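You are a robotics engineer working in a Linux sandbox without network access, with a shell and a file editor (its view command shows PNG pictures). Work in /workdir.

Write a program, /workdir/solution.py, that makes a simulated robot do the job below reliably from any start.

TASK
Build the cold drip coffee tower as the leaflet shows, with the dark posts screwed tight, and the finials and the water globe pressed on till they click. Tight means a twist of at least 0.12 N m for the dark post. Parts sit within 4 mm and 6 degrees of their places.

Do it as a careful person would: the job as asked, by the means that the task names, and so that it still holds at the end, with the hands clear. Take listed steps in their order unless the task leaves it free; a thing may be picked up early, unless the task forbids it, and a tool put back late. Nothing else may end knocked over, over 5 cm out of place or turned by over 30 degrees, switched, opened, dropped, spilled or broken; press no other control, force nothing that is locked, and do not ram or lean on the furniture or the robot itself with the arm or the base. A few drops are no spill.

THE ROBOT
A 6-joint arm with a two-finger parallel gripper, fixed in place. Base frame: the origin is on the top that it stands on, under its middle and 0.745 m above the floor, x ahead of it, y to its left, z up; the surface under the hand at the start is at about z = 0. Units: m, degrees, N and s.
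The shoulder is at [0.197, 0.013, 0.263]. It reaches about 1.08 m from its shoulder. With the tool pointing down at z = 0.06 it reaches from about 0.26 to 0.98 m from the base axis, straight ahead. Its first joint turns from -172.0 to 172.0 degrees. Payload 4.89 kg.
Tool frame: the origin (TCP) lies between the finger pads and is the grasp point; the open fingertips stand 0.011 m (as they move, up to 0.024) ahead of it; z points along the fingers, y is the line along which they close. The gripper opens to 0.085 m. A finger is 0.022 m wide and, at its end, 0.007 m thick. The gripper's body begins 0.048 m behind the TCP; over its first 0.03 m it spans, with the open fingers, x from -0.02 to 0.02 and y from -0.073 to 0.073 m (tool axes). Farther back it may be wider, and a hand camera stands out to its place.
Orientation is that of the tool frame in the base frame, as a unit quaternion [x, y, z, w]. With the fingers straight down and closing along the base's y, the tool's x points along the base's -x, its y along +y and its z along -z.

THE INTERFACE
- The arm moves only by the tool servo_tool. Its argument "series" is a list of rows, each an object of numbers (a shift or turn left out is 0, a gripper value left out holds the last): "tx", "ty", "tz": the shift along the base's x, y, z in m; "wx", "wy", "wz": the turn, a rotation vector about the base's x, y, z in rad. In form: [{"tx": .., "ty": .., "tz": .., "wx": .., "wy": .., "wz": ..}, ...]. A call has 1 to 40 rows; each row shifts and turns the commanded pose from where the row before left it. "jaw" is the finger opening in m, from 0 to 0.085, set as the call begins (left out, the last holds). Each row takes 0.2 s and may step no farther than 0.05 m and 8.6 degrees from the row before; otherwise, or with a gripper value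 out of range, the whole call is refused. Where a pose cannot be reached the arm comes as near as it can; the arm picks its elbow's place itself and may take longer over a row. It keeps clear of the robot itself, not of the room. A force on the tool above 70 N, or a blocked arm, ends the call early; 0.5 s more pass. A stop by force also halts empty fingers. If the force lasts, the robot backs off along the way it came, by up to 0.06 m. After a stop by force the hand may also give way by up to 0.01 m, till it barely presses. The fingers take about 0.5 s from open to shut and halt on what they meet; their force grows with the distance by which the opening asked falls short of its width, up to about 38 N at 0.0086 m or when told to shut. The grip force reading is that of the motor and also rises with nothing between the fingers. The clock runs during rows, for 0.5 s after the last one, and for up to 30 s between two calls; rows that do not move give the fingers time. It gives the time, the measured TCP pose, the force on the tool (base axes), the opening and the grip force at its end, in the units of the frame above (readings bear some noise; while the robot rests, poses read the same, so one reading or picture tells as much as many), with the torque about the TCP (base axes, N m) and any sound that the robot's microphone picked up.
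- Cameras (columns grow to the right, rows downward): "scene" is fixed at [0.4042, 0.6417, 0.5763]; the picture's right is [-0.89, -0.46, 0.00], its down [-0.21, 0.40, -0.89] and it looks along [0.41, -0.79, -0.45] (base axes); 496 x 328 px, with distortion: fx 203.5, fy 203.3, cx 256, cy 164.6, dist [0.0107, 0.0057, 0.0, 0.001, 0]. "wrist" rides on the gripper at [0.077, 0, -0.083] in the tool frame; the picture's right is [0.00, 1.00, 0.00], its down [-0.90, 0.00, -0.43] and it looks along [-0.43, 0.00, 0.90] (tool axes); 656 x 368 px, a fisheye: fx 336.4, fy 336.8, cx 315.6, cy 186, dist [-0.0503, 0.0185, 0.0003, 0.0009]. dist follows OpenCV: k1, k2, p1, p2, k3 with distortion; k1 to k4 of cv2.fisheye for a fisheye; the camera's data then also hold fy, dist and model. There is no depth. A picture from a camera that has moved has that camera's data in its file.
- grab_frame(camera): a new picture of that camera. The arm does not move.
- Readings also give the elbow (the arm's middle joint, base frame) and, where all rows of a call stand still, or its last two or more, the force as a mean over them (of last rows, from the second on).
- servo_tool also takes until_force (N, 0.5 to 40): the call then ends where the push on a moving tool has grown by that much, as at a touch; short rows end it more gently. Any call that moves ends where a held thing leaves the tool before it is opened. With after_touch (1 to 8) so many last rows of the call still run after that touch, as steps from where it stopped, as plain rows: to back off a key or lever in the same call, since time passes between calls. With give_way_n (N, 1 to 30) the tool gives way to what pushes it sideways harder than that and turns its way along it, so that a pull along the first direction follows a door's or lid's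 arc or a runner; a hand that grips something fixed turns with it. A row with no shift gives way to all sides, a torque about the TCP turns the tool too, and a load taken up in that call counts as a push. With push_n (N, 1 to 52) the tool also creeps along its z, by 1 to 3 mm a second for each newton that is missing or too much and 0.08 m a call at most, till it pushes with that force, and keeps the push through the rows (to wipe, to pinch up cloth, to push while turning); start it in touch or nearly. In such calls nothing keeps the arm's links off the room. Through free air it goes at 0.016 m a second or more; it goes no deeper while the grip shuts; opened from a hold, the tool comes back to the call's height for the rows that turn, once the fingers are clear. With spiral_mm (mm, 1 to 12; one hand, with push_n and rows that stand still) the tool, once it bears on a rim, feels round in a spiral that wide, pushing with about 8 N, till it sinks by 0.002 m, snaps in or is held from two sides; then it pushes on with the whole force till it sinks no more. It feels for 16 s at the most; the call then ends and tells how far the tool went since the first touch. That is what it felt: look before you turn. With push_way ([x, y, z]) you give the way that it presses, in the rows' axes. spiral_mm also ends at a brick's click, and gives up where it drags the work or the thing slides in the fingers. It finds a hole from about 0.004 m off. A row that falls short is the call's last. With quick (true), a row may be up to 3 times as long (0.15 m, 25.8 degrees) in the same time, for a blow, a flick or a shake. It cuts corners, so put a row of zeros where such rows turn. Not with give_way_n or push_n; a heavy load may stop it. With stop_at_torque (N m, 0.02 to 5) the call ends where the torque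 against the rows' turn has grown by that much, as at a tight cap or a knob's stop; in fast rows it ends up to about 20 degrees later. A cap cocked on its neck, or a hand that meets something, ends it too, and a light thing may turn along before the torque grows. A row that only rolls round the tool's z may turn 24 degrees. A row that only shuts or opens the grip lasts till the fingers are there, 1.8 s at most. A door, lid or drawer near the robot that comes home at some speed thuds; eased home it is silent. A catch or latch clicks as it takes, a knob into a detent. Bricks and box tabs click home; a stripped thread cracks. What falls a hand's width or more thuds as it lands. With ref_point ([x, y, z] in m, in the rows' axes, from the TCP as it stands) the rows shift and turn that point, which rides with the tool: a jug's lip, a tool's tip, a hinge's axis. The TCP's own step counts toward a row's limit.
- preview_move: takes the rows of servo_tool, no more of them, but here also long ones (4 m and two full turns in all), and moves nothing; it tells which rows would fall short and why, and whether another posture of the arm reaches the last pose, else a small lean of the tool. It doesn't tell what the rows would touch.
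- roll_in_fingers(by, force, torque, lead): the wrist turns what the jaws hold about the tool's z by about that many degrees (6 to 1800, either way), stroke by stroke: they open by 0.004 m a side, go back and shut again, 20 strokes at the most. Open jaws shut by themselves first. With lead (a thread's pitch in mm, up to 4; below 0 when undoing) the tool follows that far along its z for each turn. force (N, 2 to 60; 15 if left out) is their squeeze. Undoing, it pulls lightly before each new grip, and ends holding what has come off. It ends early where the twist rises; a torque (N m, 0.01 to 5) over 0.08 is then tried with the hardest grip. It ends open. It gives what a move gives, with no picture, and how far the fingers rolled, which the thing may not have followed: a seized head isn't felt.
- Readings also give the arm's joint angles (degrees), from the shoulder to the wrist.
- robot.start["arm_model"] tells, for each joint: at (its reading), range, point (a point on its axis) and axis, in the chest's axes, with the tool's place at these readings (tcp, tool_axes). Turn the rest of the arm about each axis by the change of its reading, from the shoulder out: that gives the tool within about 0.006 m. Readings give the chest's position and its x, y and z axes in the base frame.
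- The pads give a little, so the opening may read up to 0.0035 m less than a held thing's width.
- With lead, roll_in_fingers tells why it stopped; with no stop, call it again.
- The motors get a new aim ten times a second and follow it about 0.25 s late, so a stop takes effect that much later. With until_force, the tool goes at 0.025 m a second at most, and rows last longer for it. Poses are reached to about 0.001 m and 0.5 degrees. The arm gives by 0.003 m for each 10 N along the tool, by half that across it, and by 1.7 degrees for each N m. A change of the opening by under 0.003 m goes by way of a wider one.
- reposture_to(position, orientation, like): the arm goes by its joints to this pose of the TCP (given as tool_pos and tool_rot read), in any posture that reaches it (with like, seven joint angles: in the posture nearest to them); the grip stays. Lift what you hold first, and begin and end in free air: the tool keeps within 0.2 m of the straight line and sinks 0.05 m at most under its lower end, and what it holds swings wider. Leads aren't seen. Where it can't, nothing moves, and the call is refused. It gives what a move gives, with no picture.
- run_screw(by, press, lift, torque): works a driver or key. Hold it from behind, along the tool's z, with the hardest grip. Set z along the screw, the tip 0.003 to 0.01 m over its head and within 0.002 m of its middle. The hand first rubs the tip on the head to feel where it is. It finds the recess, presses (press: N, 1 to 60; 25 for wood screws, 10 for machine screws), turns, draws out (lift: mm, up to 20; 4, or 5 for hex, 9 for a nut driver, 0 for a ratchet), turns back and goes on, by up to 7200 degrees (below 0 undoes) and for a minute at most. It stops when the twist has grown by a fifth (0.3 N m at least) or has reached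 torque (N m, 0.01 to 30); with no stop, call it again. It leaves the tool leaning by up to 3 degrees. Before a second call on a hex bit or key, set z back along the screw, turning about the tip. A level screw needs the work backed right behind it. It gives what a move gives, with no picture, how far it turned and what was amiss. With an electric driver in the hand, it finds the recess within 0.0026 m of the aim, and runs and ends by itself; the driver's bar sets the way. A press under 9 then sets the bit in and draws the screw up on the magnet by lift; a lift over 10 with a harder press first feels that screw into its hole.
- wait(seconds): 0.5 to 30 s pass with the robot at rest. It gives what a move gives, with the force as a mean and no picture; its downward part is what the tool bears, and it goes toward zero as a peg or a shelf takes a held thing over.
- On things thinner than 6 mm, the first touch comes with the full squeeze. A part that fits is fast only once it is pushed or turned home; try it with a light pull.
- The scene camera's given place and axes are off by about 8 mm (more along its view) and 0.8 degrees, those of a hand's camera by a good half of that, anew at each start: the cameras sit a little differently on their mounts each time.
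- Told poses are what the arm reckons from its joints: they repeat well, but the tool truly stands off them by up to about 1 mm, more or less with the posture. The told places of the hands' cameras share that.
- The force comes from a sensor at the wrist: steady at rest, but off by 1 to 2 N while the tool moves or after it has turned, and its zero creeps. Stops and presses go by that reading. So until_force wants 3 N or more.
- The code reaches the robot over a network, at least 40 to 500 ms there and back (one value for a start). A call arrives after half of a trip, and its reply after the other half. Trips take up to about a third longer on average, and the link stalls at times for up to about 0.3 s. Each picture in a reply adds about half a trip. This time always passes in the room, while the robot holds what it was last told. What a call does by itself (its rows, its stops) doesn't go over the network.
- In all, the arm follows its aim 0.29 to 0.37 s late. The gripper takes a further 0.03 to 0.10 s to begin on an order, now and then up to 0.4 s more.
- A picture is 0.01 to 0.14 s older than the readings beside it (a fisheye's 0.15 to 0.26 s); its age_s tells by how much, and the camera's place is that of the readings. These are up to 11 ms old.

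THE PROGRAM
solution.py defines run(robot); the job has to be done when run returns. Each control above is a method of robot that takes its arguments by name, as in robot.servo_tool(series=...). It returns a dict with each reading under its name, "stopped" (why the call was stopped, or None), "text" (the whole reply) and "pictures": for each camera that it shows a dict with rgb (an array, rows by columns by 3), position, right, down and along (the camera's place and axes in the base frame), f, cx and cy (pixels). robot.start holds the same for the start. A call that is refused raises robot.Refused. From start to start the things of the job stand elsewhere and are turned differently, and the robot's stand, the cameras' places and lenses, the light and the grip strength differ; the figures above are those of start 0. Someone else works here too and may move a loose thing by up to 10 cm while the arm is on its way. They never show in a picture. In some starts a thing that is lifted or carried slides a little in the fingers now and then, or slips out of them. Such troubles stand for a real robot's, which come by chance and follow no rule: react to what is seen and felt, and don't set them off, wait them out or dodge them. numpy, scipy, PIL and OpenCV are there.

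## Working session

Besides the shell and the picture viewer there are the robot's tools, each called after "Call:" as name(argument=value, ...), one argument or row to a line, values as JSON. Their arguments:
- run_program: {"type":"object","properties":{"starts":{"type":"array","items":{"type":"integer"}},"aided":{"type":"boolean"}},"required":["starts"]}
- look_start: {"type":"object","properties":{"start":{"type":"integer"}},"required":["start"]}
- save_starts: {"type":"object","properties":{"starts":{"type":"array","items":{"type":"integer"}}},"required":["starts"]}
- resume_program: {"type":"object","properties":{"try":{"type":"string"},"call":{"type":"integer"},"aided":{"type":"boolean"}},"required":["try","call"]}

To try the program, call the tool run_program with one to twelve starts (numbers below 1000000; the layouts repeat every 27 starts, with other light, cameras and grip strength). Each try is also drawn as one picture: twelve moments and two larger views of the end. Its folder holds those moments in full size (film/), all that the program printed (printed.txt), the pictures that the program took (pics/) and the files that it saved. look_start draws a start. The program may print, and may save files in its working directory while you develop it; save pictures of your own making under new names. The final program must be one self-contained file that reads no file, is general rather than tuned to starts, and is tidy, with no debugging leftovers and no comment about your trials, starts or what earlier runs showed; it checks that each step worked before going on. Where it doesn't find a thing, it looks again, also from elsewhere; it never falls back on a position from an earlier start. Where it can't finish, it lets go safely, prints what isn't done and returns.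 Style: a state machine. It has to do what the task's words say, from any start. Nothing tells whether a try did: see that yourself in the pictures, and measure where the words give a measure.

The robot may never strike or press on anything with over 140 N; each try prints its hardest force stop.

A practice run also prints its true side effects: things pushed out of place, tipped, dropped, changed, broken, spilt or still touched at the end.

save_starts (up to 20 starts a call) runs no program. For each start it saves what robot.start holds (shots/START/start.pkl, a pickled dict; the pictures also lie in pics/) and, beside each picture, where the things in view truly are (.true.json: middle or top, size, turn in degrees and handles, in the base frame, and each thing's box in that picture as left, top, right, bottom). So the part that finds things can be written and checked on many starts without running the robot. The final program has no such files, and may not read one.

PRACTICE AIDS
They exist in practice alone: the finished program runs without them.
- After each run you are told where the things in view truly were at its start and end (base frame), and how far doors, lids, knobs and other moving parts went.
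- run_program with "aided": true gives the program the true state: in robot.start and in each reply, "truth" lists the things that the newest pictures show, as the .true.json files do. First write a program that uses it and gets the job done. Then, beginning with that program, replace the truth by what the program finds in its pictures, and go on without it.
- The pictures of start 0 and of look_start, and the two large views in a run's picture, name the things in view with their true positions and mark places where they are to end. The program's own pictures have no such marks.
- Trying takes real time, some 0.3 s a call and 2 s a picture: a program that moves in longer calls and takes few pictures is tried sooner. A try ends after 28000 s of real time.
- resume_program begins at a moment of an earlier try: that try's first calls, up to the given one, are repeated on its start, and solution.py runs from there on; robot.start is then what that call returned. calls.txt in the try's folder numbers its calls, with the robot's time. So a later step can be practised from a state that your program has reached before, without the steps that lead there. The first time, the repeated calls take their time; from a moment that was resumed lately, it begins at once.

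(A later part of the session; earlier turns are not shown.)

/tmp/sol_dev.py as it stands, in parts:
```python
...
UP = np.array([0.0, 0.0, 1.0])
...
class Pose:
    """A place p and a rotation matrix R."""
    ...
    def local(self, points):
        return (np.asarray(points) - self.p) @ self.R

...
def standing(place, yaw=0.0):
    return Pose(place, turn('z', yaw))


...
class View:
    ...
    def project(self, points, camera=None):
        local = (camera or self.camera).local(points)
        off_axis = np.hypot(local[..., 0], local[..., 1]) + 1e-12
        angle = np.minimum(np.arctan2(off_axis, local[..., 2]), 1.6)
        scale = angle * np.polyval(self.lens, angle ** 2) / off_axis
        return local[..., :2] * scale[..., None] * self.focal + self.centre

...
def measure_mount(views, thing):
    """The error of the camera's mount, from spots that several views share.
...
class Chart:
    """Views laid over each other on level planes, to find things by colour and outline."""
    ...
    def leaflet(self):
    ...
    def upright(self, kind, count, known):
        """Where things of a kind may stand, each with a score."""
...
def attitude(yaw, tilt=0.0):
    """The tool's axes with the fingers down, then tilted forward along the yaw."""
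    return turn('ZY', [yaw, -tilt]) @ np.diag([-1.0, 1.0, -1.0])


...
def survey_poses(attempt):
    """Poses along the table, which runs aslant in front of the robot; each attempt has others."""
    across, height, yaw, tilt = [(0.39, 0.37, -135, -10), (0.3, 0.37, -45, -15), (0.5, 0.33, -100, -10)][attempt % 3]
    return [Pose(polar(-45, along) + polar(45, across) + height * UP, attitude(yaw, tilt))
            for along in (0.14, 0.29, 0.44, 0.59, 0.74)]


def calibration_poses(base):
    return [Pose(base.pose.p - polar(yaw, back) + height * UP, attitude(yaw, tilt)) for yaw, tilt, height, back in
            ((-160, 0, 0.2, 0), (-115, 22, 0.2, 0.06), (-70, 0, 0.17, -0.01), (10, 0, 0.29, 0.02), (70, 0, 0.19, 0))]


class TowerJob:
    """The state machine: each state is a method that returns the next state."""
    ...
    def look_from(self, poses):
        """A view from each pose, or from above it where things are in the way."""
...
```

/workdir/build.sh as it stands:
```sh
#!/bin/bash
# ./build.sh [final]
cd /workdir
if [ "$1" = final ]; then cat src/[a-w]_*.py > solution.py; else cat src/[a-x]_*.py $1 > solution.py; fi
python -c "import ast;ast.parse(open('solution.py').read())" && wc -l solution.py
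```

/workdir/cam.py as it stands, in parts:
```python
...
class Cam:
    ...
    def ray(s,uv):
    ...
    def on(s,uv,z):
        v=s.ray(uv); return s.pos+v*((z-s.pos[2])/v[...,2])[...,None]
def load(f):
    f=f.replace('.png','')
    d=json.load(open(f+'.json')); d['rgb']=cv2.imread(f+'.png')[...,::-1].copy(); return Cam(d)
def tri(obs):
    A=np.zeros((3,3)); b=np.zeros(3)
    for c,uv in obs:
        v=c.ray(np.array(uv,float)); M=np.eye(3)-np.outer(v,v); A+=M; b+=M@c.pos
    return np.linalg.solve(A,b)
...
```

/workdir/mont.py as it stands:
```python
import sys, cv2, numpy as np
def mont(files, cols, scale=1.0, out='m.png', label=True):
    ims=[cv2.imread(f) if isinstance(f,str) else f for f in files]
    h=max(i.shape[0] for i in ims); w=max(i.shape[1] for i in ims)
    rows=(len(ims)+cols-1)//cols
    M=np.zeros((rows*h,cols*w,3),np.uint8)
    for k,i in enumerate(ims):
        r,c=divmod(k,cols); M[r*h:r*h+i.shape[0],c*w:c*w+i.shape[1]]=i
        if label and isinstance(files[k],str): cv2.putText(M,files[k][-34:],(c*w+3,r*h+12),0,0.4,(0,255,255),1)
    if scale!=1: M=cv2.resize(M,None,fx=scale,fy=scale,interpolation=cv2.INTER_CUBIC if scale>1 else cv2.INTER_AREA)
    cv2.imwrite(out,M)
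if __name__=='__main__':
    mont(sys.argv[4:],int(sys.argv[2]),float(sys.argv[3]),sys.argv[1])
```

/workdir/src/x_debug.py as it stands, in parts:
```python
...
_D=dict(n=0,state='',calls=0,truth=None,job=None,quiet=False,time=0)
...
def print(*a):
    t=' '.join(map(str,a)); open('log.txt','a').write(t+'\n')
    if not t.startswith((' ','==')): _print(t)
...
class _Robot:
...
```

View /workdir/pics/m2.png

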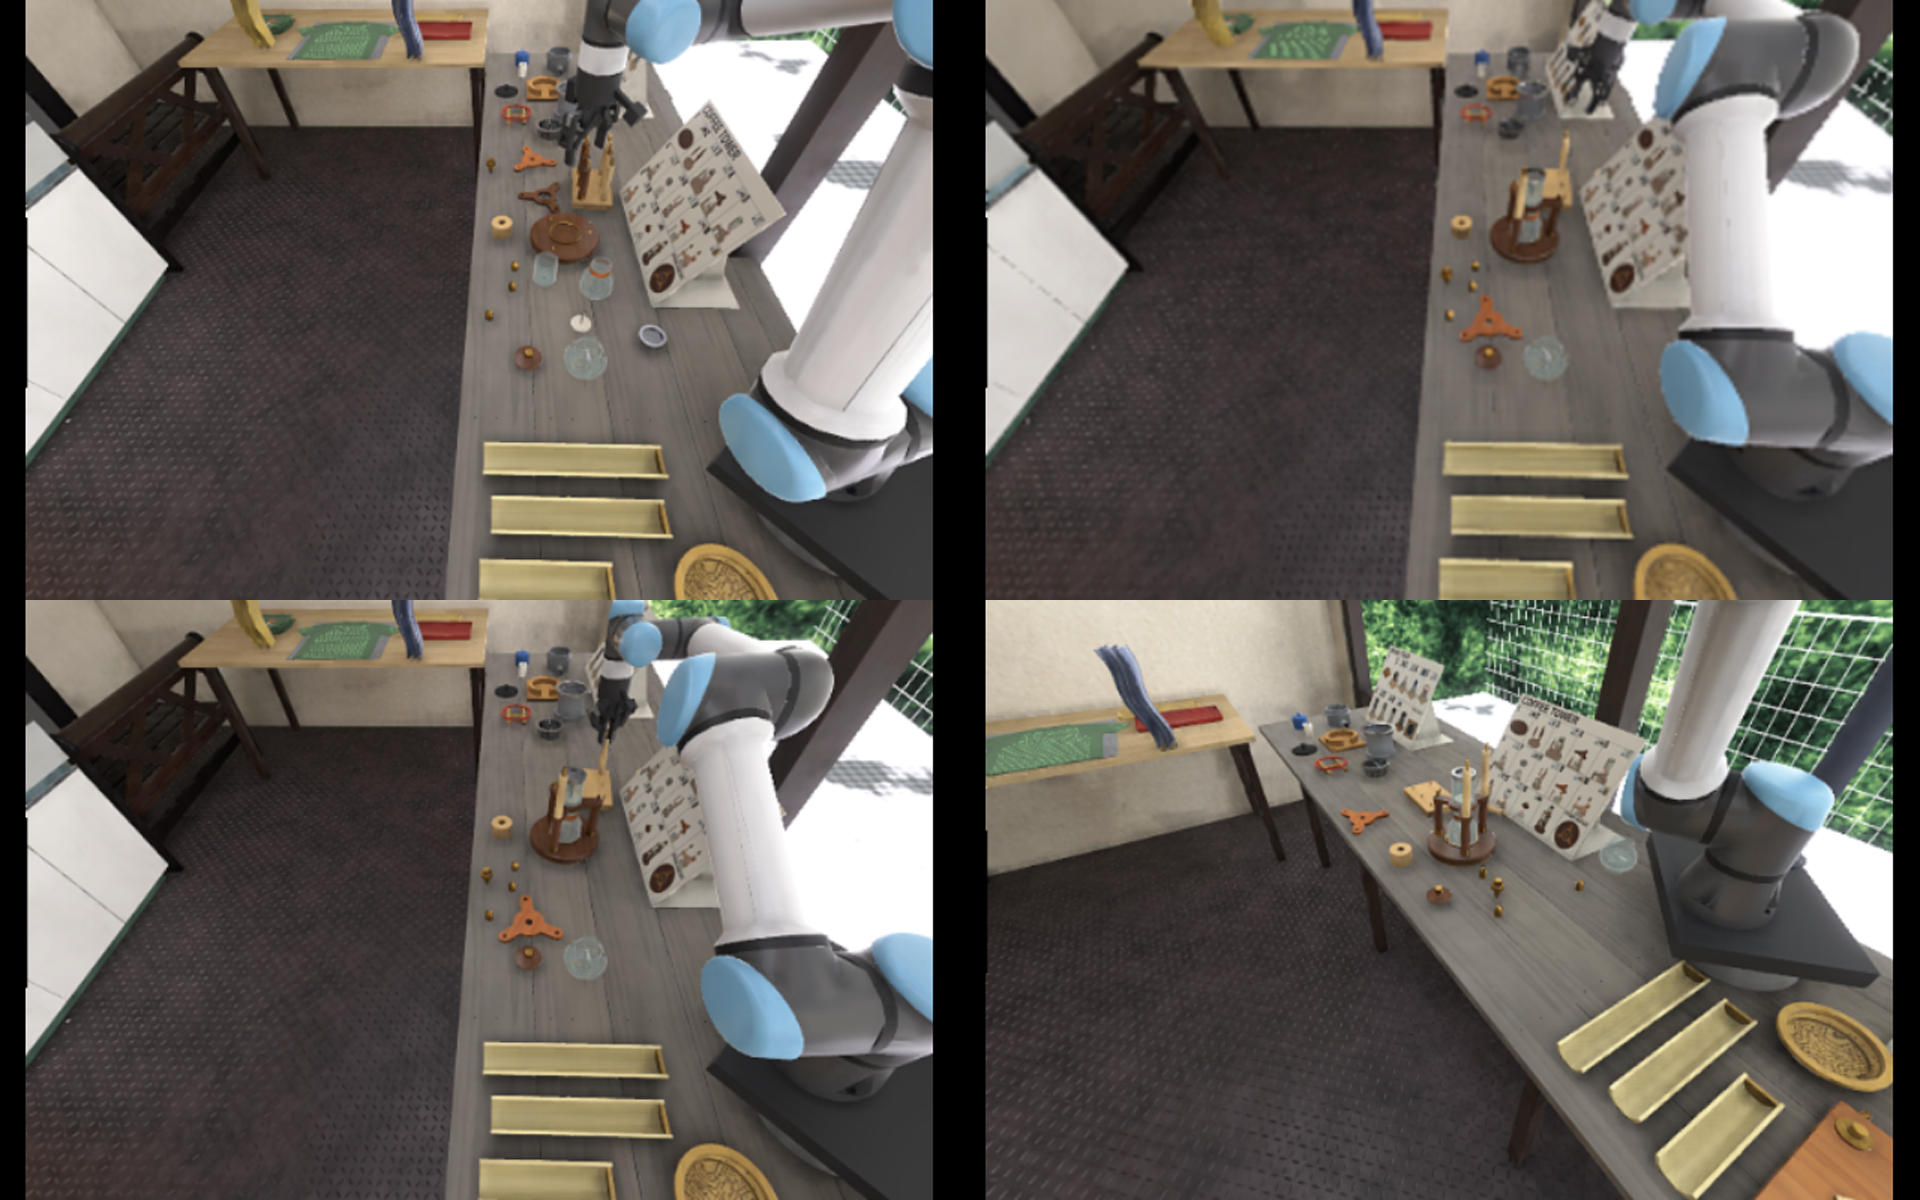

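```bash
cd /workdir; cat cam.py | head -40; python - <<'E'
import json,glob,numpy as np
for s in list(range(29))+[54]:
    c=json.load(open(f'shots/{s}/pics/000_scene.json')); t=json.load(open(f'shots/{s}/pics/000_scene.true.json')); 
    t=t if isinstance(t,list) else t.get('things',t)
    w=json.load(open(f'shots/{s}/pics/000_wrist.json'))
    print(s,c['position'],c['along'],[(x['name'],x['centre']) for x in t if x['name'] in('long chute','leaflet')],w['position'])
E
```

```text
import numpy as np, cv2, json, pickle
class Cam:
    def __init__(s,pic):
        s.pos=np.array(pic['position'],float); R=np.array([pic['right'],pic['down'],pic['along']],float).T
        U,_,Vt=np.linalg.svd(R); s.R=U@Vt
        s.f=np.array([pic['f'],pic['fy']]); s.c=np.array([pic['cx'],pic['cy']]); s.k=np.array(pic['dist']); s.fish=pic['model']=='fisheye'
        s.rgb=pic.get('rgb')
    def proj(s,P):
        q=(np.asarray(P,float)-s.pos)@s.R
        if s.fish:
            r=np.hypot(q[...,0],q[...,1])+1e-12; t=np.arctan2(r,q[...,2]); t2=t*t
            d=t*(1+t2*(s.k[0]+t2*(s.k[1]+t2*(s.k[2]+t2*s.k[3]))))
            return q[...,:2]*(d/r)[...,None]*s.f+s.c
        x=q[...,0]/q[...,2]; y=q[...,1]/q[...,2]; r2=x*x+y*y; k1,k2,p1,p2,k3=s.k
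        g=1+r2*(k1+r2*(k2+r2*k3))
        return np.stack([x*g+2*p1*x*y+p2*(r2+2*x*x),y*g+p1*(r2+2*y*y)+2*p2*x*y],-1)*s.f+s.c
    def ray(s,uv):
        m=(np.asarray(uv,float)-s.c)/s.f
        if s.fish:
            d=np.hypot(m[...,0],m[...,1])+1e-12; t=d.copy()
            for _ in range(8):
                t2=t*t; t=d/(1+t2*(s.k[0]+t2*(s.k[1]+t2*(s.k[2]+t2*s.k[3]))))
            v=np.concatenate([m*(np.sin(t)/d)[...,None],np.cos(t)[...,None]],-1)
        else:
            u=m.copy()
            for _ in range(8):
                r2=(u**2).sum(-1); u=m/(1+r2*(s.k[0]+r2*s.k[1]))[...,None]
            v=np.concatenate([u,np.ones_like(u[...,:1])],-1); v/=np.linalg.norm(v,axis=-1,keepdims=True)
        return v@s.R.T
    def on(s,uv,z):
        v=s.ray(uv); return s.pos+v*((z-s.pos[2])/v[...,2])[...,None]
def load(f):
    f=f.replace('.png','')
    d=json.load(open(f+'.json')); d['rgb']=cv2.imread(f+'.png')[...,::-1].copy(); return Cam(d)
def tri(obs):
    A=np.zeros((3,3)); b=np.zeros(3)
    for c,uv in obs:
        v=c.ray(np.array(uv,float)); M=np.eye(3)-np.outer(v,v); A+=M; b+=M@c.pos
    return np.linalg.solve(A,b)
def warp(c,o,u,v,w,h,res):
0 [0.4042, 0.6417, 0.5763] [0.4096, -0.7935, -0.4501] [] [0.1518, -0.3684, 0.3542]
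1 [0.4033, 0.4948, 0.7324] [0.3129, -0.4919, -0.8125] [] [0.3566, -0.1444, 0.3689]
2 [0.2242, 0.4928, 0.5746] [0.3969, -0.685, -0.6109] [] [0.2172, -0.3716, 0.4275]
3 [0.3993, 0.6443, 0.7322] [-0.0649, -0.5492, -0.8332] [] [0.3851, -0.1019, 0.3447]
4 [0.4022, 0.6436, 0.733] [0.2079, -0.6139, -0.7615] [] [0.2345, -0.3579, 0.3664]
5 [0.4047, 0.4933, 0.5745] [0.4492, -0.6476, -0.6155] [] [0.1968, -0.3876, 0.3528]
6 [0.2193, 0.6413, 0.5747] [-0.0634, -0.8329, -0.5498] [] [0.3546, -0.0862, 0.3967]
7 [0.3987, 0.4927, 0.5735] [-0.1232, -0.696, -0.7074] [] [0.3655, -0.2044, 0.3323]
8 [0.4024, 0.4925, 0.734] [0.2304, -0.7132, -0.662] [] [0.147, -0.4102, 0.4297]
9 [0.4057, 0.6459, 0.7332] [0.5437, -0.3832, -0.7467] [] [0.3511, -0.1818, 0.3437]
10 [0.4013, 0.4924, 0.7339] [0.1263, -0.7227, -0.6795] [] [0.2752, -0.3174, 0.4315]
11 [0.0597, 0.4982, 0.5774] [0.9224, -0.1687, -0.3474] [] [0.4056, 0.0634, 0.4259]
12 [0.4042, -0.6455, 0.7325] [0.4029, 0.4309, -0.8074] [] [0.436, 0.1135, 0.3394]
13 [0.058, 0.4967, 0.735] [0.7636, -0.3092, -0.5669] [] [0.5027, 0.0841, 0.3888]
14 [0.0522, 0.4941, 0.7326] [0.209, -0.5637, -0.7991] [] [0.463, 0.2328, 0.4303]
15 [0.3993, 0.4929, 0.7332] [-0.0639, -0.674, -0.7359] [] [0.2033, -0.3821, 0.368]
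16 [0.4037, 0.4971, 0.7316] [0.3535, -0.2724, -0.8949] [] [0.4098, -0.0909, 0.3382]
17 [0.2222, 0.4907, 0.5766] [0.2129, -0.8855, -0.413] [] [0.5074, -0.0133, 0.3708]
18 [0.3989, -0.6427, 0.7334] [-0.1045, 0.6896, -0.7166] [] [0.4708, 0.229, 0.3365]
19 [0.2247, 0.4955, 0.7327] [0.448, -0.4266, -0.7857] [] [0.5539, -0.1307, 0.3733]
20 [0.4017, 0.6423, 0.574] [0.1635, -0.7289, -0.6649] [] [0.4675, -0.1229, 0.3736]
21 [0.0546, 0.4929, 0.5747] [0.4381, -0.6747, -0.594] [] [0.4744, 0.0477, 0.3702]
22 [0.4051, 0.4945, 0.7337] [0.4868, -0.5266, -0.697] [] [0.2365, -0.3457, 0.3781]
23 [0.4061, -0.6448, 0.7342] [0.587, 0.488, -0.6459] [] [0.4331, 0.0472, 0.387]
24 [0.4047, 0.494, 0.7337] [0.4437, -0.5723, -0.6897] [] [0.1868, -0.3951, 0.4177]
25 [0.0528, 0.4911, 0.5761] [0.2614, -0.8469, -0.463] [] [0.4601, 0.1636, 0.395]
26 [0.4009, 0.4918, 0.5745] [0.0845, -0.7773, -0.6234] [] [0.4371, -0.2408, 0.3334]
27 [0.0517, 0.6419, 0.5745] [0.1612, -0.7711, -0.6159] [] [0.4467, 0.1899, 0.3833]
28 [0.3987, 0.642, 0.5743] [-0.1194, -0.7666, -0.631] [] [0.5555, 0.0703, 0.4086]
54 [0.3997, 0.4927, 0.7333] [-0.0337, -0.6896, -0.7234] [] [0.3255, -0.3468, 0.3873]
```

```bash
cd /workdir; python - <<'E'
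import cv2,numpy as np
from mont import mont
ims=[]
for s in (0,6,12,18,17,26):
    im=cv2.resize(cv2.imread(f'shots/{s}/pics/000_scene.png'),None,fx=2,fy=2,interpolation=cv2.INTER_CUBIC); cv2.putText(im,str(s),(5,25),0,1,(0,255,255),2); ims.append(im)
mont(ims,2,1,'pics/m2.png')
E
```

```text
(no output)
```

View /workdir/pics/m2.png

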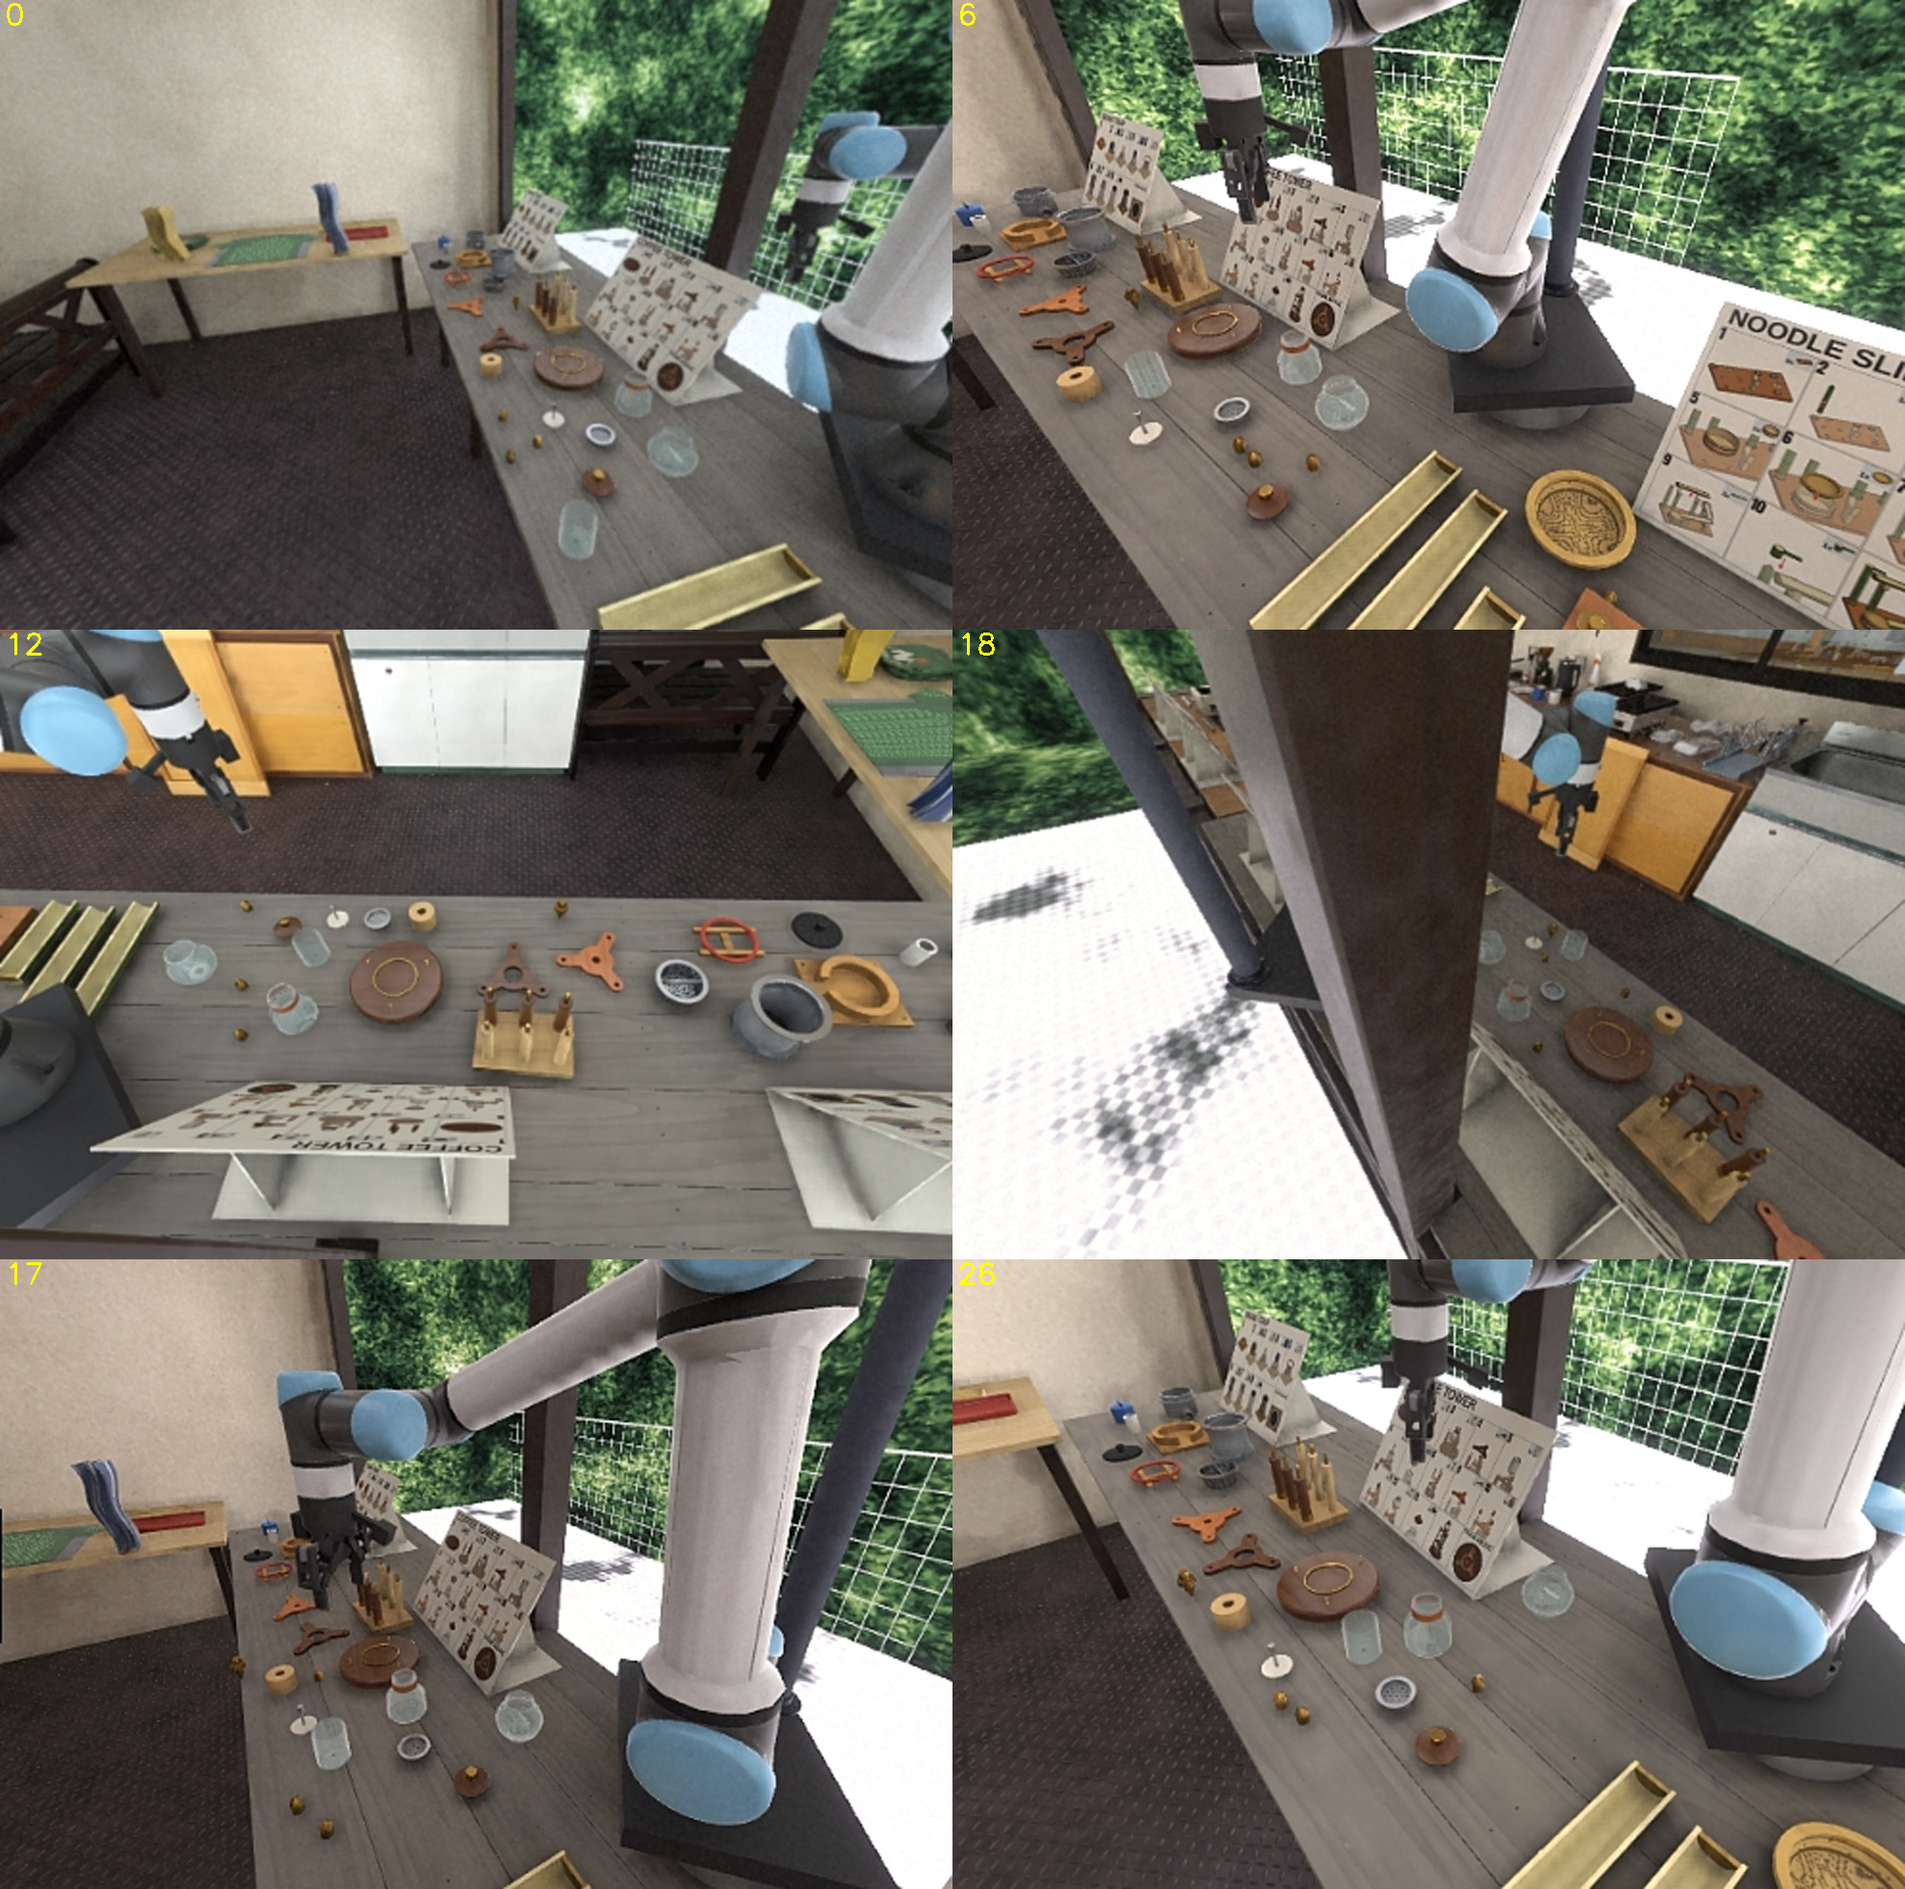

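```bash
cd /workdir; cat > t24.py <<'E'
from cam import *
from scipy.optimize import least_squares
k=1984/1932/2; off={0:(0,0),6:(966,0),12:(0,639),18:(966,639),17:(0,1278),26:(966,1278)}
C={s:load(f'shots/{s}/pics/000_scene') for s in off}
px=lambda s,u:(np.array(u,float)-off[s])*k
def az(s,u): r=C[s].ray(px(s,u)); return C[s].pos[:2],r[:2]/np.linalg.norm(r[:2])
L={0:[(735,250),(785,0)],6:[(1337,50),(1352,190)],17:[(543,1280),(530,1560)],26:[(1530,1330),(1525,1420)],18:[(1535,645),(1478,1200)][::-1][:0]+[(1160,645),(1425,1270)]}
R={0:[(778,285),(843,0)],6:[(1392,50),(1405,280)],17:[(587,1300),(567,1650)],26:[(1597,1320),(1565,1540)],18:[(1535,645),(1478,1200)]}
for s in L:
    print(s,C[s].pos,[np.degrees(np.arctan2(*az(s,u)[1][::-1])).round(1) for u in L[s]+R[s]])
def res(x):
    c=np.array([[1,1],[1,-1],[-1,-1],[-1,1]])*x[2]@np.array([[.707,.707],[-.707,.707]])+x[:2]; o=[]
    for s in L:
        for us,f in((L[s],np.max),(R[s],np.min)):
            for u in us:
                p,d=az(s,u); q=c-p; o.append(f(np.arctan2(d[0]*q[:,1]-d[1]*q[:,0],q@d))*np.linalg.norm(q[0]))
    return o
r=least_squares(res,[.3,-.6,.04]); print(r.x,r.fun.round(3))
print('mast foot',tri([(C[6],px(6,(1581,293))),(C[18],px(18,(1268,990))),(C[17],px(17,(800,1727)))]))
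print('plate corner front right',tri([(C[17],px(17,(630,1685))),(C[26],px(26,(1670,1572))),(C[12],px(12,(143,1140)))]))
print('plate corner front left',tri([(C[17],px(17,(632,1850))),(C[26],px(26,(1732,1750))),(C[6],px(6,(1475,405))),(C[12],px(12,(66,1000)))]))
for s,u in((6,(1657,395)),(6,(1475,405)),(17,(630,1685)),(26,(1670,1572)),(18,(1247,990)),(18,(1268,990)),(6,(1581,293))): print(s,C[s].on(px(s,u),.1))
for s,u in((12,(780,1103)),(12,(822,1245)),(12,(0,907)),(12,(930,914)),(12,(0,1247)),(12,(520,1103)),(12,(517,1242)),(12,(217,1235)),(6,(1101,210)),(6,(1170,240)),(6,(1219,220)),(6,(1660,525))): print(s,u,C[s].on(px(s,u),0).round(3))
E
python t24.py
```

```text
0 [0.4042 0.6417 0.5763] [np.float64(-94.1), np.float64(-92.3), np.float64(-99.6), np.float64(-96.9)]
6 [0.2193 0.6413 0.5747] [np.float64(-81.5), np.float64(-81.2), np.float64(-86.9), np.float64(-86.5)]
17 [0.2222 0.4907 0.5766] [np.float64(-81.3), np.float64(-80.9), np.float64(-86.2), np.float64(-86.9)]
26 [0.4009 0.4918 0.5745] [np.float64(-90.4), np.float64(-90.6), np.float64(-96.8), np.float64(-96.8)]
18 [ 0.3989 -0.6427  0.7334] [np.float64(129.7), np.float64(134.8), np.float64(90.6), np.float64(91.2)]
[ 0.32668701 -0.48720409  0.03996567] [ 0.057  0.022  0.053  0.002 -0.005 -0.011 -0.009 -0.018  0.01   0.004
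 -0.017 -0.004 -0.011 -0.008 -0.013 -0.013 -0.    -0.02   0.02   0.018]
mast foot [-0.09717491 -0.17075913  0.09092186]
plate corner front right [ 0.15309862 -0.19990021  0.10152349]
plate corner front left [0.15303519 0.12262682 0.0904472 ]
6 [-0.09582747  0.13690322  0.1       ]
6 [0.16635071 0.13799254 0.1       ]
17 [ 0.14020063 -0.2104976   0.1       ]
26 [ 0.14598554 -0.20313593  0.1       ]
18 [-0.12807808 -0.1885351   0.1       ]
18 [-0.08513351 -0.18208869  0.1       ]
6 [-0.0674166  -0.15761294  0.1       ]
12 (780, 1103) [ 0.906 -0.776  0.   ]
12 (822, 1245) [ 0.762 -0.906  0.   ]
12 (0, 907) [0.085 0.577 0.   ]
12 (930, 914) [ 1.523 -0.794  0.   ]
12 (0, 1247) [-0.045 -0.147  0.   ]
12 (520, 1103) [ 0.598 -0.489  0.   ]
12 (517, 1242) [ 0.46  -0.622  0.   ]
12 (217, 1235) [ 0.166 -0.333  0.   ]
6 (1101, 210) [ 1.274 -0.967  0.   ]
6 (1170, 240) [ 0.956 -0.709  0.   ]
6 (1219, 220) [ 0.87  -0.854  0.   ]
6 (1660, 525) [-0.064  0.275  0.   ]
```

```bash
cd /workdir; cat > t25.py <<'E'
from vw import *
def box(c,hx,hy,z0,z1,yaw):
    P=standing((*c,0),yaw); k=P([(hx,hy,0),(hx,-hy,0),(-hx,-hy,0),(-hx,hy,0)]); pts=[]
    for a,b in zip(k,np.roll(k,-1,0)):
        pts+=[np.linspace(a+z0*UP,a+z1*UP,40),np.linspace(a+z0*UP,b+z0*UP,20),np.linspace(a+z1*UP,b+z1*UP,20)]
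    return np.vstack(pts)
PIL=box((.335,-.52),.04,.04,0,.5,45); PL=box((.02,-.035),.13,.165,.08,.1,0); MAST=box((-.09,-.17),.02,.02,.1,.6,0)
def draw(v,models,z=1.3):
    im=cv2.resize(v.rgb[...,::-1],None,fx=z,fy=z,interpolation=cv2.INTER_CUBIC)
    for m in models:
        m=m[v.camera.local(m)[:,2]>0.02]
        for u in v.project(m): cv2.circle(im,tuple(np.round(u*z).astype(int)),1,(0,255,0),-1)
    return im
if __name__=='__main__':
  out=[]
  for f in sorted(glob.glob('runs/02[12]*/v*.pkl')):
    d=pickle.load(open(f,'rb')); p=d['pic']; R=np.array([p['right'],p['down'],p['along']]).T
    q=(np.array([.335,-.52,.1])-p['position'])@R; a=np.degrees(np.arctan2(q[0],q[2])); b=np.degrees(np.arctan2(q[1],q[2]))
    if abs(a)<48 and abs(b)<27: out.append((np.linalg.norm(q).round(2),f,round(a),round(b),np.round(p['position'],2)))
  for o in sorted(out,key=lambda o:o[0])[:50]: print(o)
E
python t25.py
```

```text
(np.float64(0.27), 'runs/022_start20/v061.pkl', 47, -19, array([ 0.53, -0.54,  0.29]))
(np.float64(0.27), 'runs/022_start20/v092.pkl', 47, -19, array([ 0.53, -0.54,  0.29]))
(np.float64(0.46), 'runs/021_start12/v074.pkl', -46, 6, array([ 0.48, -0.2 ,  0.39]))
(np.float64(0.47), 'runs/021_start12/v075.pkl', -44, 5, array([ 0.48, -0.2 ,  0.41]))
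(np.float64(0.56), 'runs/022_start20/v069.pkl', -39, 27, array([ 0.53, -0.08,  0.38]))
(np.float64(0.58), 'runs/021_start2/v071.pkl', -48, 23, array([ 0.67, -0.13,  0.37]))
(np.float64(0.58), 'runs/022_start20/v055.pkl', -47, 24, array([ 0.74, -0.15,  0.3 ]))
(np.float64(0.59), 'runs/021_start2/v072.pkl', -47, 22, array([ 0.67, -0.13,  0.38]))
(np.float64(0.61), 'runs/021_start12/v013.pkl', -47, 20, array([ 0.49, -0.06,  0.47]))
(np.float64(0.61), 'runs/021_start12/v089.pkl', -47, 20, array([ 0.49, -0.06,  0.47]))
(np.float64(0.61), 'runs/021_start12/v101.pkl', -47, 20, array([ 0.49, -0.06,  0.47]))
(np.float64(0.61), 'runs/021_start12/v117.pkl', -47, 20, array([ 0.49, -0.06,  0.47]))
(np.float64(0.61), 'runs/021_start12/v133.pkl', -47, 20, array([ 0.49, -0.06,  0.47]))
(np.float64(0.61), 'runs/021_start12/v149.pkl', -47, 20, array([ 0.49, -0.06,  0.47]))
(np.float64(0.61), 'runs/021_start12/v165.pkl', -47, 20, array([ 0.49, -0.06,  0.47]))
(np.float64(0.61), 'runs/021_start12/v182.pkl', -47, 20, array([ 0.49, -0.06,  0.47]))
(np.float64(0.61), 'runs/021_start12/v199.pkl', -47, 20, array([ 0.49, -0.06,  0.47]))
(np.float64(0.61), 'runs/021_start12/v210.pkl', -47, 20, array([ 0.49, -0.06,  0.47]))
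(np.float64(0.61), 'runs/021_start12/v221.pkl', -47, 20, array([ 0.49, -0.06,  0.47]))
(np.float64(0.61), 'runs/021_start12/v236.pkl', -47, 20, array([ 0.49, -0.06,  0.47]))
(np.float64(0.61), 'runs/021_start12/v247.pkl', -47, 20, array([ 0.49, -0.06,  0.47]))
(np.float64(0.61), 'runs/021_start12/v259.pkl', -47, 20, array([ 0.49, -0.06,  0.47]))
(np.float64(0.61), 'runs/021_start12/v274.pkl', -47, 20, array([ 0.49, -0.06,  0.47]))
(np.float64(0.61), 'runs/021_start15/v064.pkl', -47, 20, array([ 0.49, -0.06,  0.47]))
(np.float64(0.61), 'runs/021_start15/v079.pkl', -47, 20, array([ 0.48, -0.06,  0.47]))
(np.float64(0.61), 'runs/021_start7/v080.pkl', -28, 25, array([ 0.52, -0.01,  0.39]))
(np.float64(0.61), 'runs/021_start7/v081.pkl', -28, 25, array([ 0.52, -0.01,  0.39]))
(np.float64(0.61), 'runs/022_start20/v086.pkl', -47, 20, array([ 0.48, -0.06,  0.47]))
(np.float64(0.62), 'runs/021_start9/v077.pkl', -44, 12, array([ 0.67, -0.07,  0.38]))
(np.float64(0.62), 'runs/021_start9/v078.pkl', -43, 12, array([ 0.67, -0.07,  0.38]))
```

```bash
cd /workdir; cat > room.py <<'E'

def run(robot):
    j=TowerJob(_Robot(robot)); _D['job']=j
    vs=j.look_from(survey_poses(0))
    chart=Chart(vs); base=max(chart.upright('base',1,[]),key=lambda t:t.score); j.world.others=[chart.leaflet()]; j.lowest=.13
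    close=j.look_from(calibration_poses(base)); j.arm.mount=measure_mount(vs+close,base); j.lowest=.3
    j.look_from([Pose(p,attitude(y,t)) for p,y,t in (((.72,-.35,.38),-50,30),((.62,-.38,.38),-150,45),((.55,-.2,.38),-125,45),((.33,-.2,.38),-90,45),((.3,-.22,.38),-150,20),((.3,.05,.38),-160,25),((.32,.22,.38),170,25))])
E
./build.sh room.py
```

```text
1960 solution.py
```

Call:
run_program(
  starts=[12,19,20],
  aided=true,
)

```text
start 12: the program crashed; ended at 78 s after 50 calls; force stops 0; side effects: none; picture: runs/023_start12/film.png
truly, at the start (base frame, m): tower base middle [0.573, -0.201, 0.018], turned 136.0 degrees; pale post middle [0.675, -0.519, 0.082], turned 132.0 degrees; pale post middle [0.635, -0.474, 0.082], turned 132.0 degrees; pale post middle [0.595, -0.429, 0.082], turned 132.0 degrees; coffee carafe middle [0.399, -0.129, 0.041], turned -145.0 degrees; wide ring plate middle [0.755, -0.332, 0.005], turned -46.0 degrees; grounds glass middle [0.492, -0.042, 0.035], turned 53.0 degrees; ceramic filter middle [0.575, 0.013, 0.025], turned -112.0 degrees; drip dish middle [0.634, -0.052, 0.009], turned -144.0 degrees; valve plate middle [0.873, -0.421, 0.005], turned 45.0 degrees; drip valve middle [0.919, -0.307, 0.026], turned -169.0 degrees; globe lid middle [0.487, 0.063, 0.016], turned 56.0 degrees; dark post middle [0.72, -0.479, 0.079], turned 132.0 degrees; brass finial middle [0.452, 0.175, 0.013], turned 43.0 degrees; dark post middle [0.68, -0.434, 0.079], turned 132.0 degrees; brass finial middle [0.308, -0.097, 0.013], turned 99.0 degrees
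truly, at the end (base frame, m): tower base middle [0.573, -0.201, 0.018], turned 136.0 degrees; pale post middle [0.675, -0.519, 0.082], turned 132.0 degrees; pale post middle [0.635, -0.474, 0.082], turned 132.0 degrees; pale post middle [0.595, -0.429, 0.082], turned 132.0 degrees; coffee carafe middle [0.399, -0.129, 0.041], turned -145.0 degrees; wide ring plate middle [0.755, -0.332, 0.005], turned -46.0 degrees; grounds glass middle [0.492, -0.042, 0.035], turned 53.0 degrees; ceramic filter middle [0.575, 0.013, 0.025], turned -112.0 degrees; drip dish middle [0.634, -0.052, 0.009], turned -144.0 degrees; valve plate middle [0.873, -0.421, 0.005], turned 45.0 degrees; drip valve middle [0.919, -0.307, 0.026], turned -169.0 degrees; globe lid middle [0.487, 0.063, 0.016], turned 56.0 degrees; dark post middle [0.72, -0.479, 0.079], turned 132.0 degrees; brass finial middle [0.452, 0.175, 0.013], turned 43.0 degrees; dark post middle [0.68, -0.434, 0.079], turned 132.0 degrees; brass finial middle [0.308, -0.097, 0.013], turned 99.0 degrees
Traceback (most recent call last):
  File "solution.py", line 1960, in run
    j.look_from([Pose(p,attitude(y,t)) for p,y,t in (((.72,-.35,.38),-50,30),((.62,-.38,.38),-150,45),((.55,-.2,.38),-125,45),((.33,-.2,.38),-90,45),((.3,-.22,.38),-150,20),((.3,.05,.38),-160,25),((.32,.22,.38),170,25))])
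    ~~~~~~~~~~~^^^^^^^^^^^^^^^^^^^^^^^^^^^^^^^^^^^^^^^^^^^^^^^^^^^^^^^^^^^^^^^^^^^^^^^^^^^^^^^^^^^^^^^^^^^^^^^^^^^^^^^^^^^^^^^^^^^^^^^^^^^^^^^^^^^^^^^^^^^^^^^^^^^^^^^^^^^^^^^^^^^^^^^^^^^^^^^^^^^^^^^^^^^^^^^^^^^^^^^^^^^^^^
  File "solution.py", line 1594, in look_from
    self.travel(column[clear[0]])
    ~~~~~~~~~~~^^^^^^^^^^^^^^^^^^
  File "solution.py", line 1555, in travel
    raise Setback('there is no clear way')
<run_path>.Setback: there is no clear way

start 19: the program crashed; ended at 81 s after 50 calls; force stops 0; side effects: none; picture: runs/023_start19/film.png
truly, at the start (base frame, m): tower base middle [0.675, -0.173, 0.018], turned 135.0 degrees; pale post middle [0.771, -0.453, 0.082], turned 129.0 degrees; pale post middle [0.733, -0.407, 0.082], turned 129.0 degrees; pale post middle [0.695, -0.36, 0.082], turned 129.0 degrees; coffee carafe middle [0.52, -0.1, 0.041], turned 115.0 degrees; wide ring plate middle [0.84, -0.259, 0.005], turned -50.0 degrees; grounds glass middle [0.619, -0.033, 0.035], turned 72.0 degrees; ceramic filter middle [0.478, 0.005, 0.025], turned -150.0 degrees; drip dish middle [0.351, -0.068, 0.009], turned -8.0 degrees; valve plate middle [0.994, -0.389, 0.005], turned -120.0 degrees; drip valve middle [1.026, -0.246, 0.026], turned -169.0 degrees; globe lid middle [0.497, 0.151, 0.016], turned -91.0 degrees; dark post middle [0.818, -0.415, 0.079], turned 129.0 degrees; brass finial middle [0.629, 0.135, 0.013], turned -28.0 degrees; dark post middle [0.779, -0.369, 0.079], turned 129.0 degrees; brass finial middle [0.652, 0.039, 0.013], turned 179.0 degrees
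truly, at the end (base frame, m): tower base middle [0.675, -0.173, 0.018], turned 135.0 degrees; pale post middle [0.771, -0.453, 0.082], turned 129.0 degrees; pale post middle [0.733, -0.407, 0.082], turned 129.0 degrees; pale post middle [0.695, -0.36, 0.082], turned 129.0 degrees; coffee carafe middle [0.52, -0.1, 0.041], turned 115.0 degrees; wide ring plate middle [0.84, -0.259, 0.005], turned -50.0 degrees; grounds glass middle [0.619, -0.033, 0.035], turned 72.0 degrees; ceramic filter middle [0.478, 0.005, 0.025], turned -150.0 degrees; drip dish middle [0.351, -0.068, 0.009], turned -8.0 degrees; valve plate middle [0.994, -0.389, 0.005], turned -120.0 degrees; drip valve middle [1.026, -0.246, 0.026], turned -169.0 degrees; globe lid middle [0.497, 0.151, 0.016], turned -91.0 degrees; dark post middle [0.818, -0.415, 0.079], turned 129.0 degrees; brass finial middle [0.629, 0.135, 0.013], turned -28.0 degrees; dark post middle [0.779, -0.369, 0.079], turned 129.0 degrees; brass finial middle [0.652, 0.039, 0.013], turned 179.0 degrees
Traceback (most recent call last):
  File "solution.py", line 1960, in run
    j.look_from([Pose(p,attitude(y,t)) for p,y,t in (((.72,-.35,.38),-50,30),((.62,-.38,.38),-150,45),((.55,-.2,.38),-125,45),((.33,-.2,.38),-90,45),((.3,-.22,.38),-150,20),((.3,.05,.38),-160,25),((.32,.22,.38),170,25))])
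    ~~~~~~~~~~~^^^^^^^^^^^^^^^^^^^^^^^^^^^^^^^^^^^^^^^^^^^^^^^^^^^^^^^^^^^^^^^^^^^^^^^^^^^^^^^^^^^^^^^^^^^^^^^^^^^^^^^^^^^^^^^^^^^^^^^^^^^^^^^^^^^^^^^^^^^^^^^^^^^^^^^^^^^^^^^^^^^^^^^^^^^^^^^^^^^^^^^^^^^^^^^^^^^^^^^^^^^^^^
  File "solution.py", line 1594, in look_from
    self.travel(column[clear[0]])
    ~~~~~~~~~~~^^^^^^^^^^^^^^^^^^
  File "solution.py", line 1555, in travel
    raise Setback('there is no clear way')
<run_path>.Setback: there is no clear way

start 20: the program crashed; ended at 89 s after 50 calls; force stops 0; side effects: none; picture: runs/023_start20/film.png
truly, at the start (base frame, m): tower base middle [0.575, -0.209, 0.018], turned 139.0 degrees; pale post middle [0.731, -0.492, 0.082], turned 132.0 degrees; pale post middle [0.691, -0.448, 0.082], turned 132.0 degrees; pale post middle [0.651, -0.403, 0.082], turned 132.0 degrees; coffee carafe middle [0.332, 0.175, 0.041], turned 76.0 degrees; wide ring plate middle [0.768, -0.271, 0.005], turned -45.0 degrees; grounds glass middle [0.633, -0.07, 0.035], turned 147.0 degrees; ceramic filter middle [0.443, -0.146, 0.025], turned -125.0 degrees; drip dish middle [0.403, -0.078, 0.009], turned -145.0 degrees; valve plate middle [0.89, -0.384, 0.005], turned 128.0 degrees; drip valve middle [0.459, -0.031, 0.026], turned -60.0 degrees; globe lid middle [0.581, -0.004, 0.016], turned 30.0 degrees; dark post middle [0.776, -0.451, 0.079], turned 132.0 degrees; brass finial middle [0.502, -0.101, 0.013], turned 177.0 degrees; dark post middle [0.735, -0.407, 0.079], turned 132.0 degrees; brass finial middle [0.448, 0.02, 0.013], turned -53.0 degrees
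truly, at the end (base frame, m): tower base middle [0.575, -0.209, 0.018], turned 139.0 degrees; pale post middle [0.731, -0.492, 0.082], turned 132.0 degrees; pale post middle [0.691, -0.448, 0.082], turned 132.0 degrees; pale post middle [0.651, -0.403, 0.082], turned 132.0 degrees; coffee carafe middle [0.332, 0.175, 0.041], turned 76.0 degrees; wide ring plate middle [0.768, -0.271, 0.005], turned -45.0 degrees; grounds glass middle [0.633, -0.07, 0.035], turned 147.0 degrees; ceramic filter middle [0.443, -0.146, 0.025], turned -125.0 degrees; drip dish middle [0.403, -0.078, 0.009], turned -145.0 degrees; valve plate middle [0.89, -0.384, 0.005], turned 128.0 degrees; drip valve middle [0.459, -0.031, 0.026], turned -60.0 degrees; globe lid middle [0.581, -0.004, 0.016], turned 30.0 degrees; dark post middle [0.776, -0.451, 0.079], turned 132.0 degrees; brass finial middle [0.502, -0.101, 0.013], turned 177.0 degrees; dark post middle [0.735, -0.407, 0.079], turned 132.0 degrees; brass finial middle [0.448, 0.02, 0.013], turned -53.0 degrees
Traceback (most recent call last):
  File "solution.py", line 1960, in run
    j.look_from([Pose(p,attitude(y,t)) for p,y,t in (((.72,-.35,.38),-50,30),((.62,-.38,.38),-150,45),((.55,-.2,.38),-125,45),((.33,-.2,.38),-90,45),((.3,-.22,.38),-150,20),((.3,.05,.38),-160,25),((.32,.22,.38),170,25))])
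    ~~~~~~~~~~~^^^^^^^^^^^^^^^^^^^^^^^^^^^^^^^^^^^^^^^^^^^^^^^^^^^^^^^^^^^^^^^^^^^^^^^^^^^^^^^^^^^^^^^^^^^^^^^^^^^^^^^^^^^^^^^^^^^^^^^^^^^^^^^^^^^^^^^^^^^^^^^^^^^^^^^^^^^^^^^^^^^^^^^^^^^^^^^^^^^^^^^^^^^^^^^^^^^^^^^^^^^^^^
  File "solution.py", line 1594, in look_from
    self.travel(column[clear[0]])
    ~~~~~~~~~~~^^^^^^^^^^^^^^^^^^
  File "solution.py", line 1555, in travel
    raise Setback('there is no clear way')
<run_path>.Setback: there is no clear way
```

```bash
cd /workdir; python - <<'E'
from t25 import *
ims=[draw(lv('023_start%d'%s,n),[PIL,PL,MAST],1.4) for n in (11,12,13,14,15) for s in (12,19)]
mont(ims,2,1,'pics/m1.png')
E
```

```text
(no output)
```

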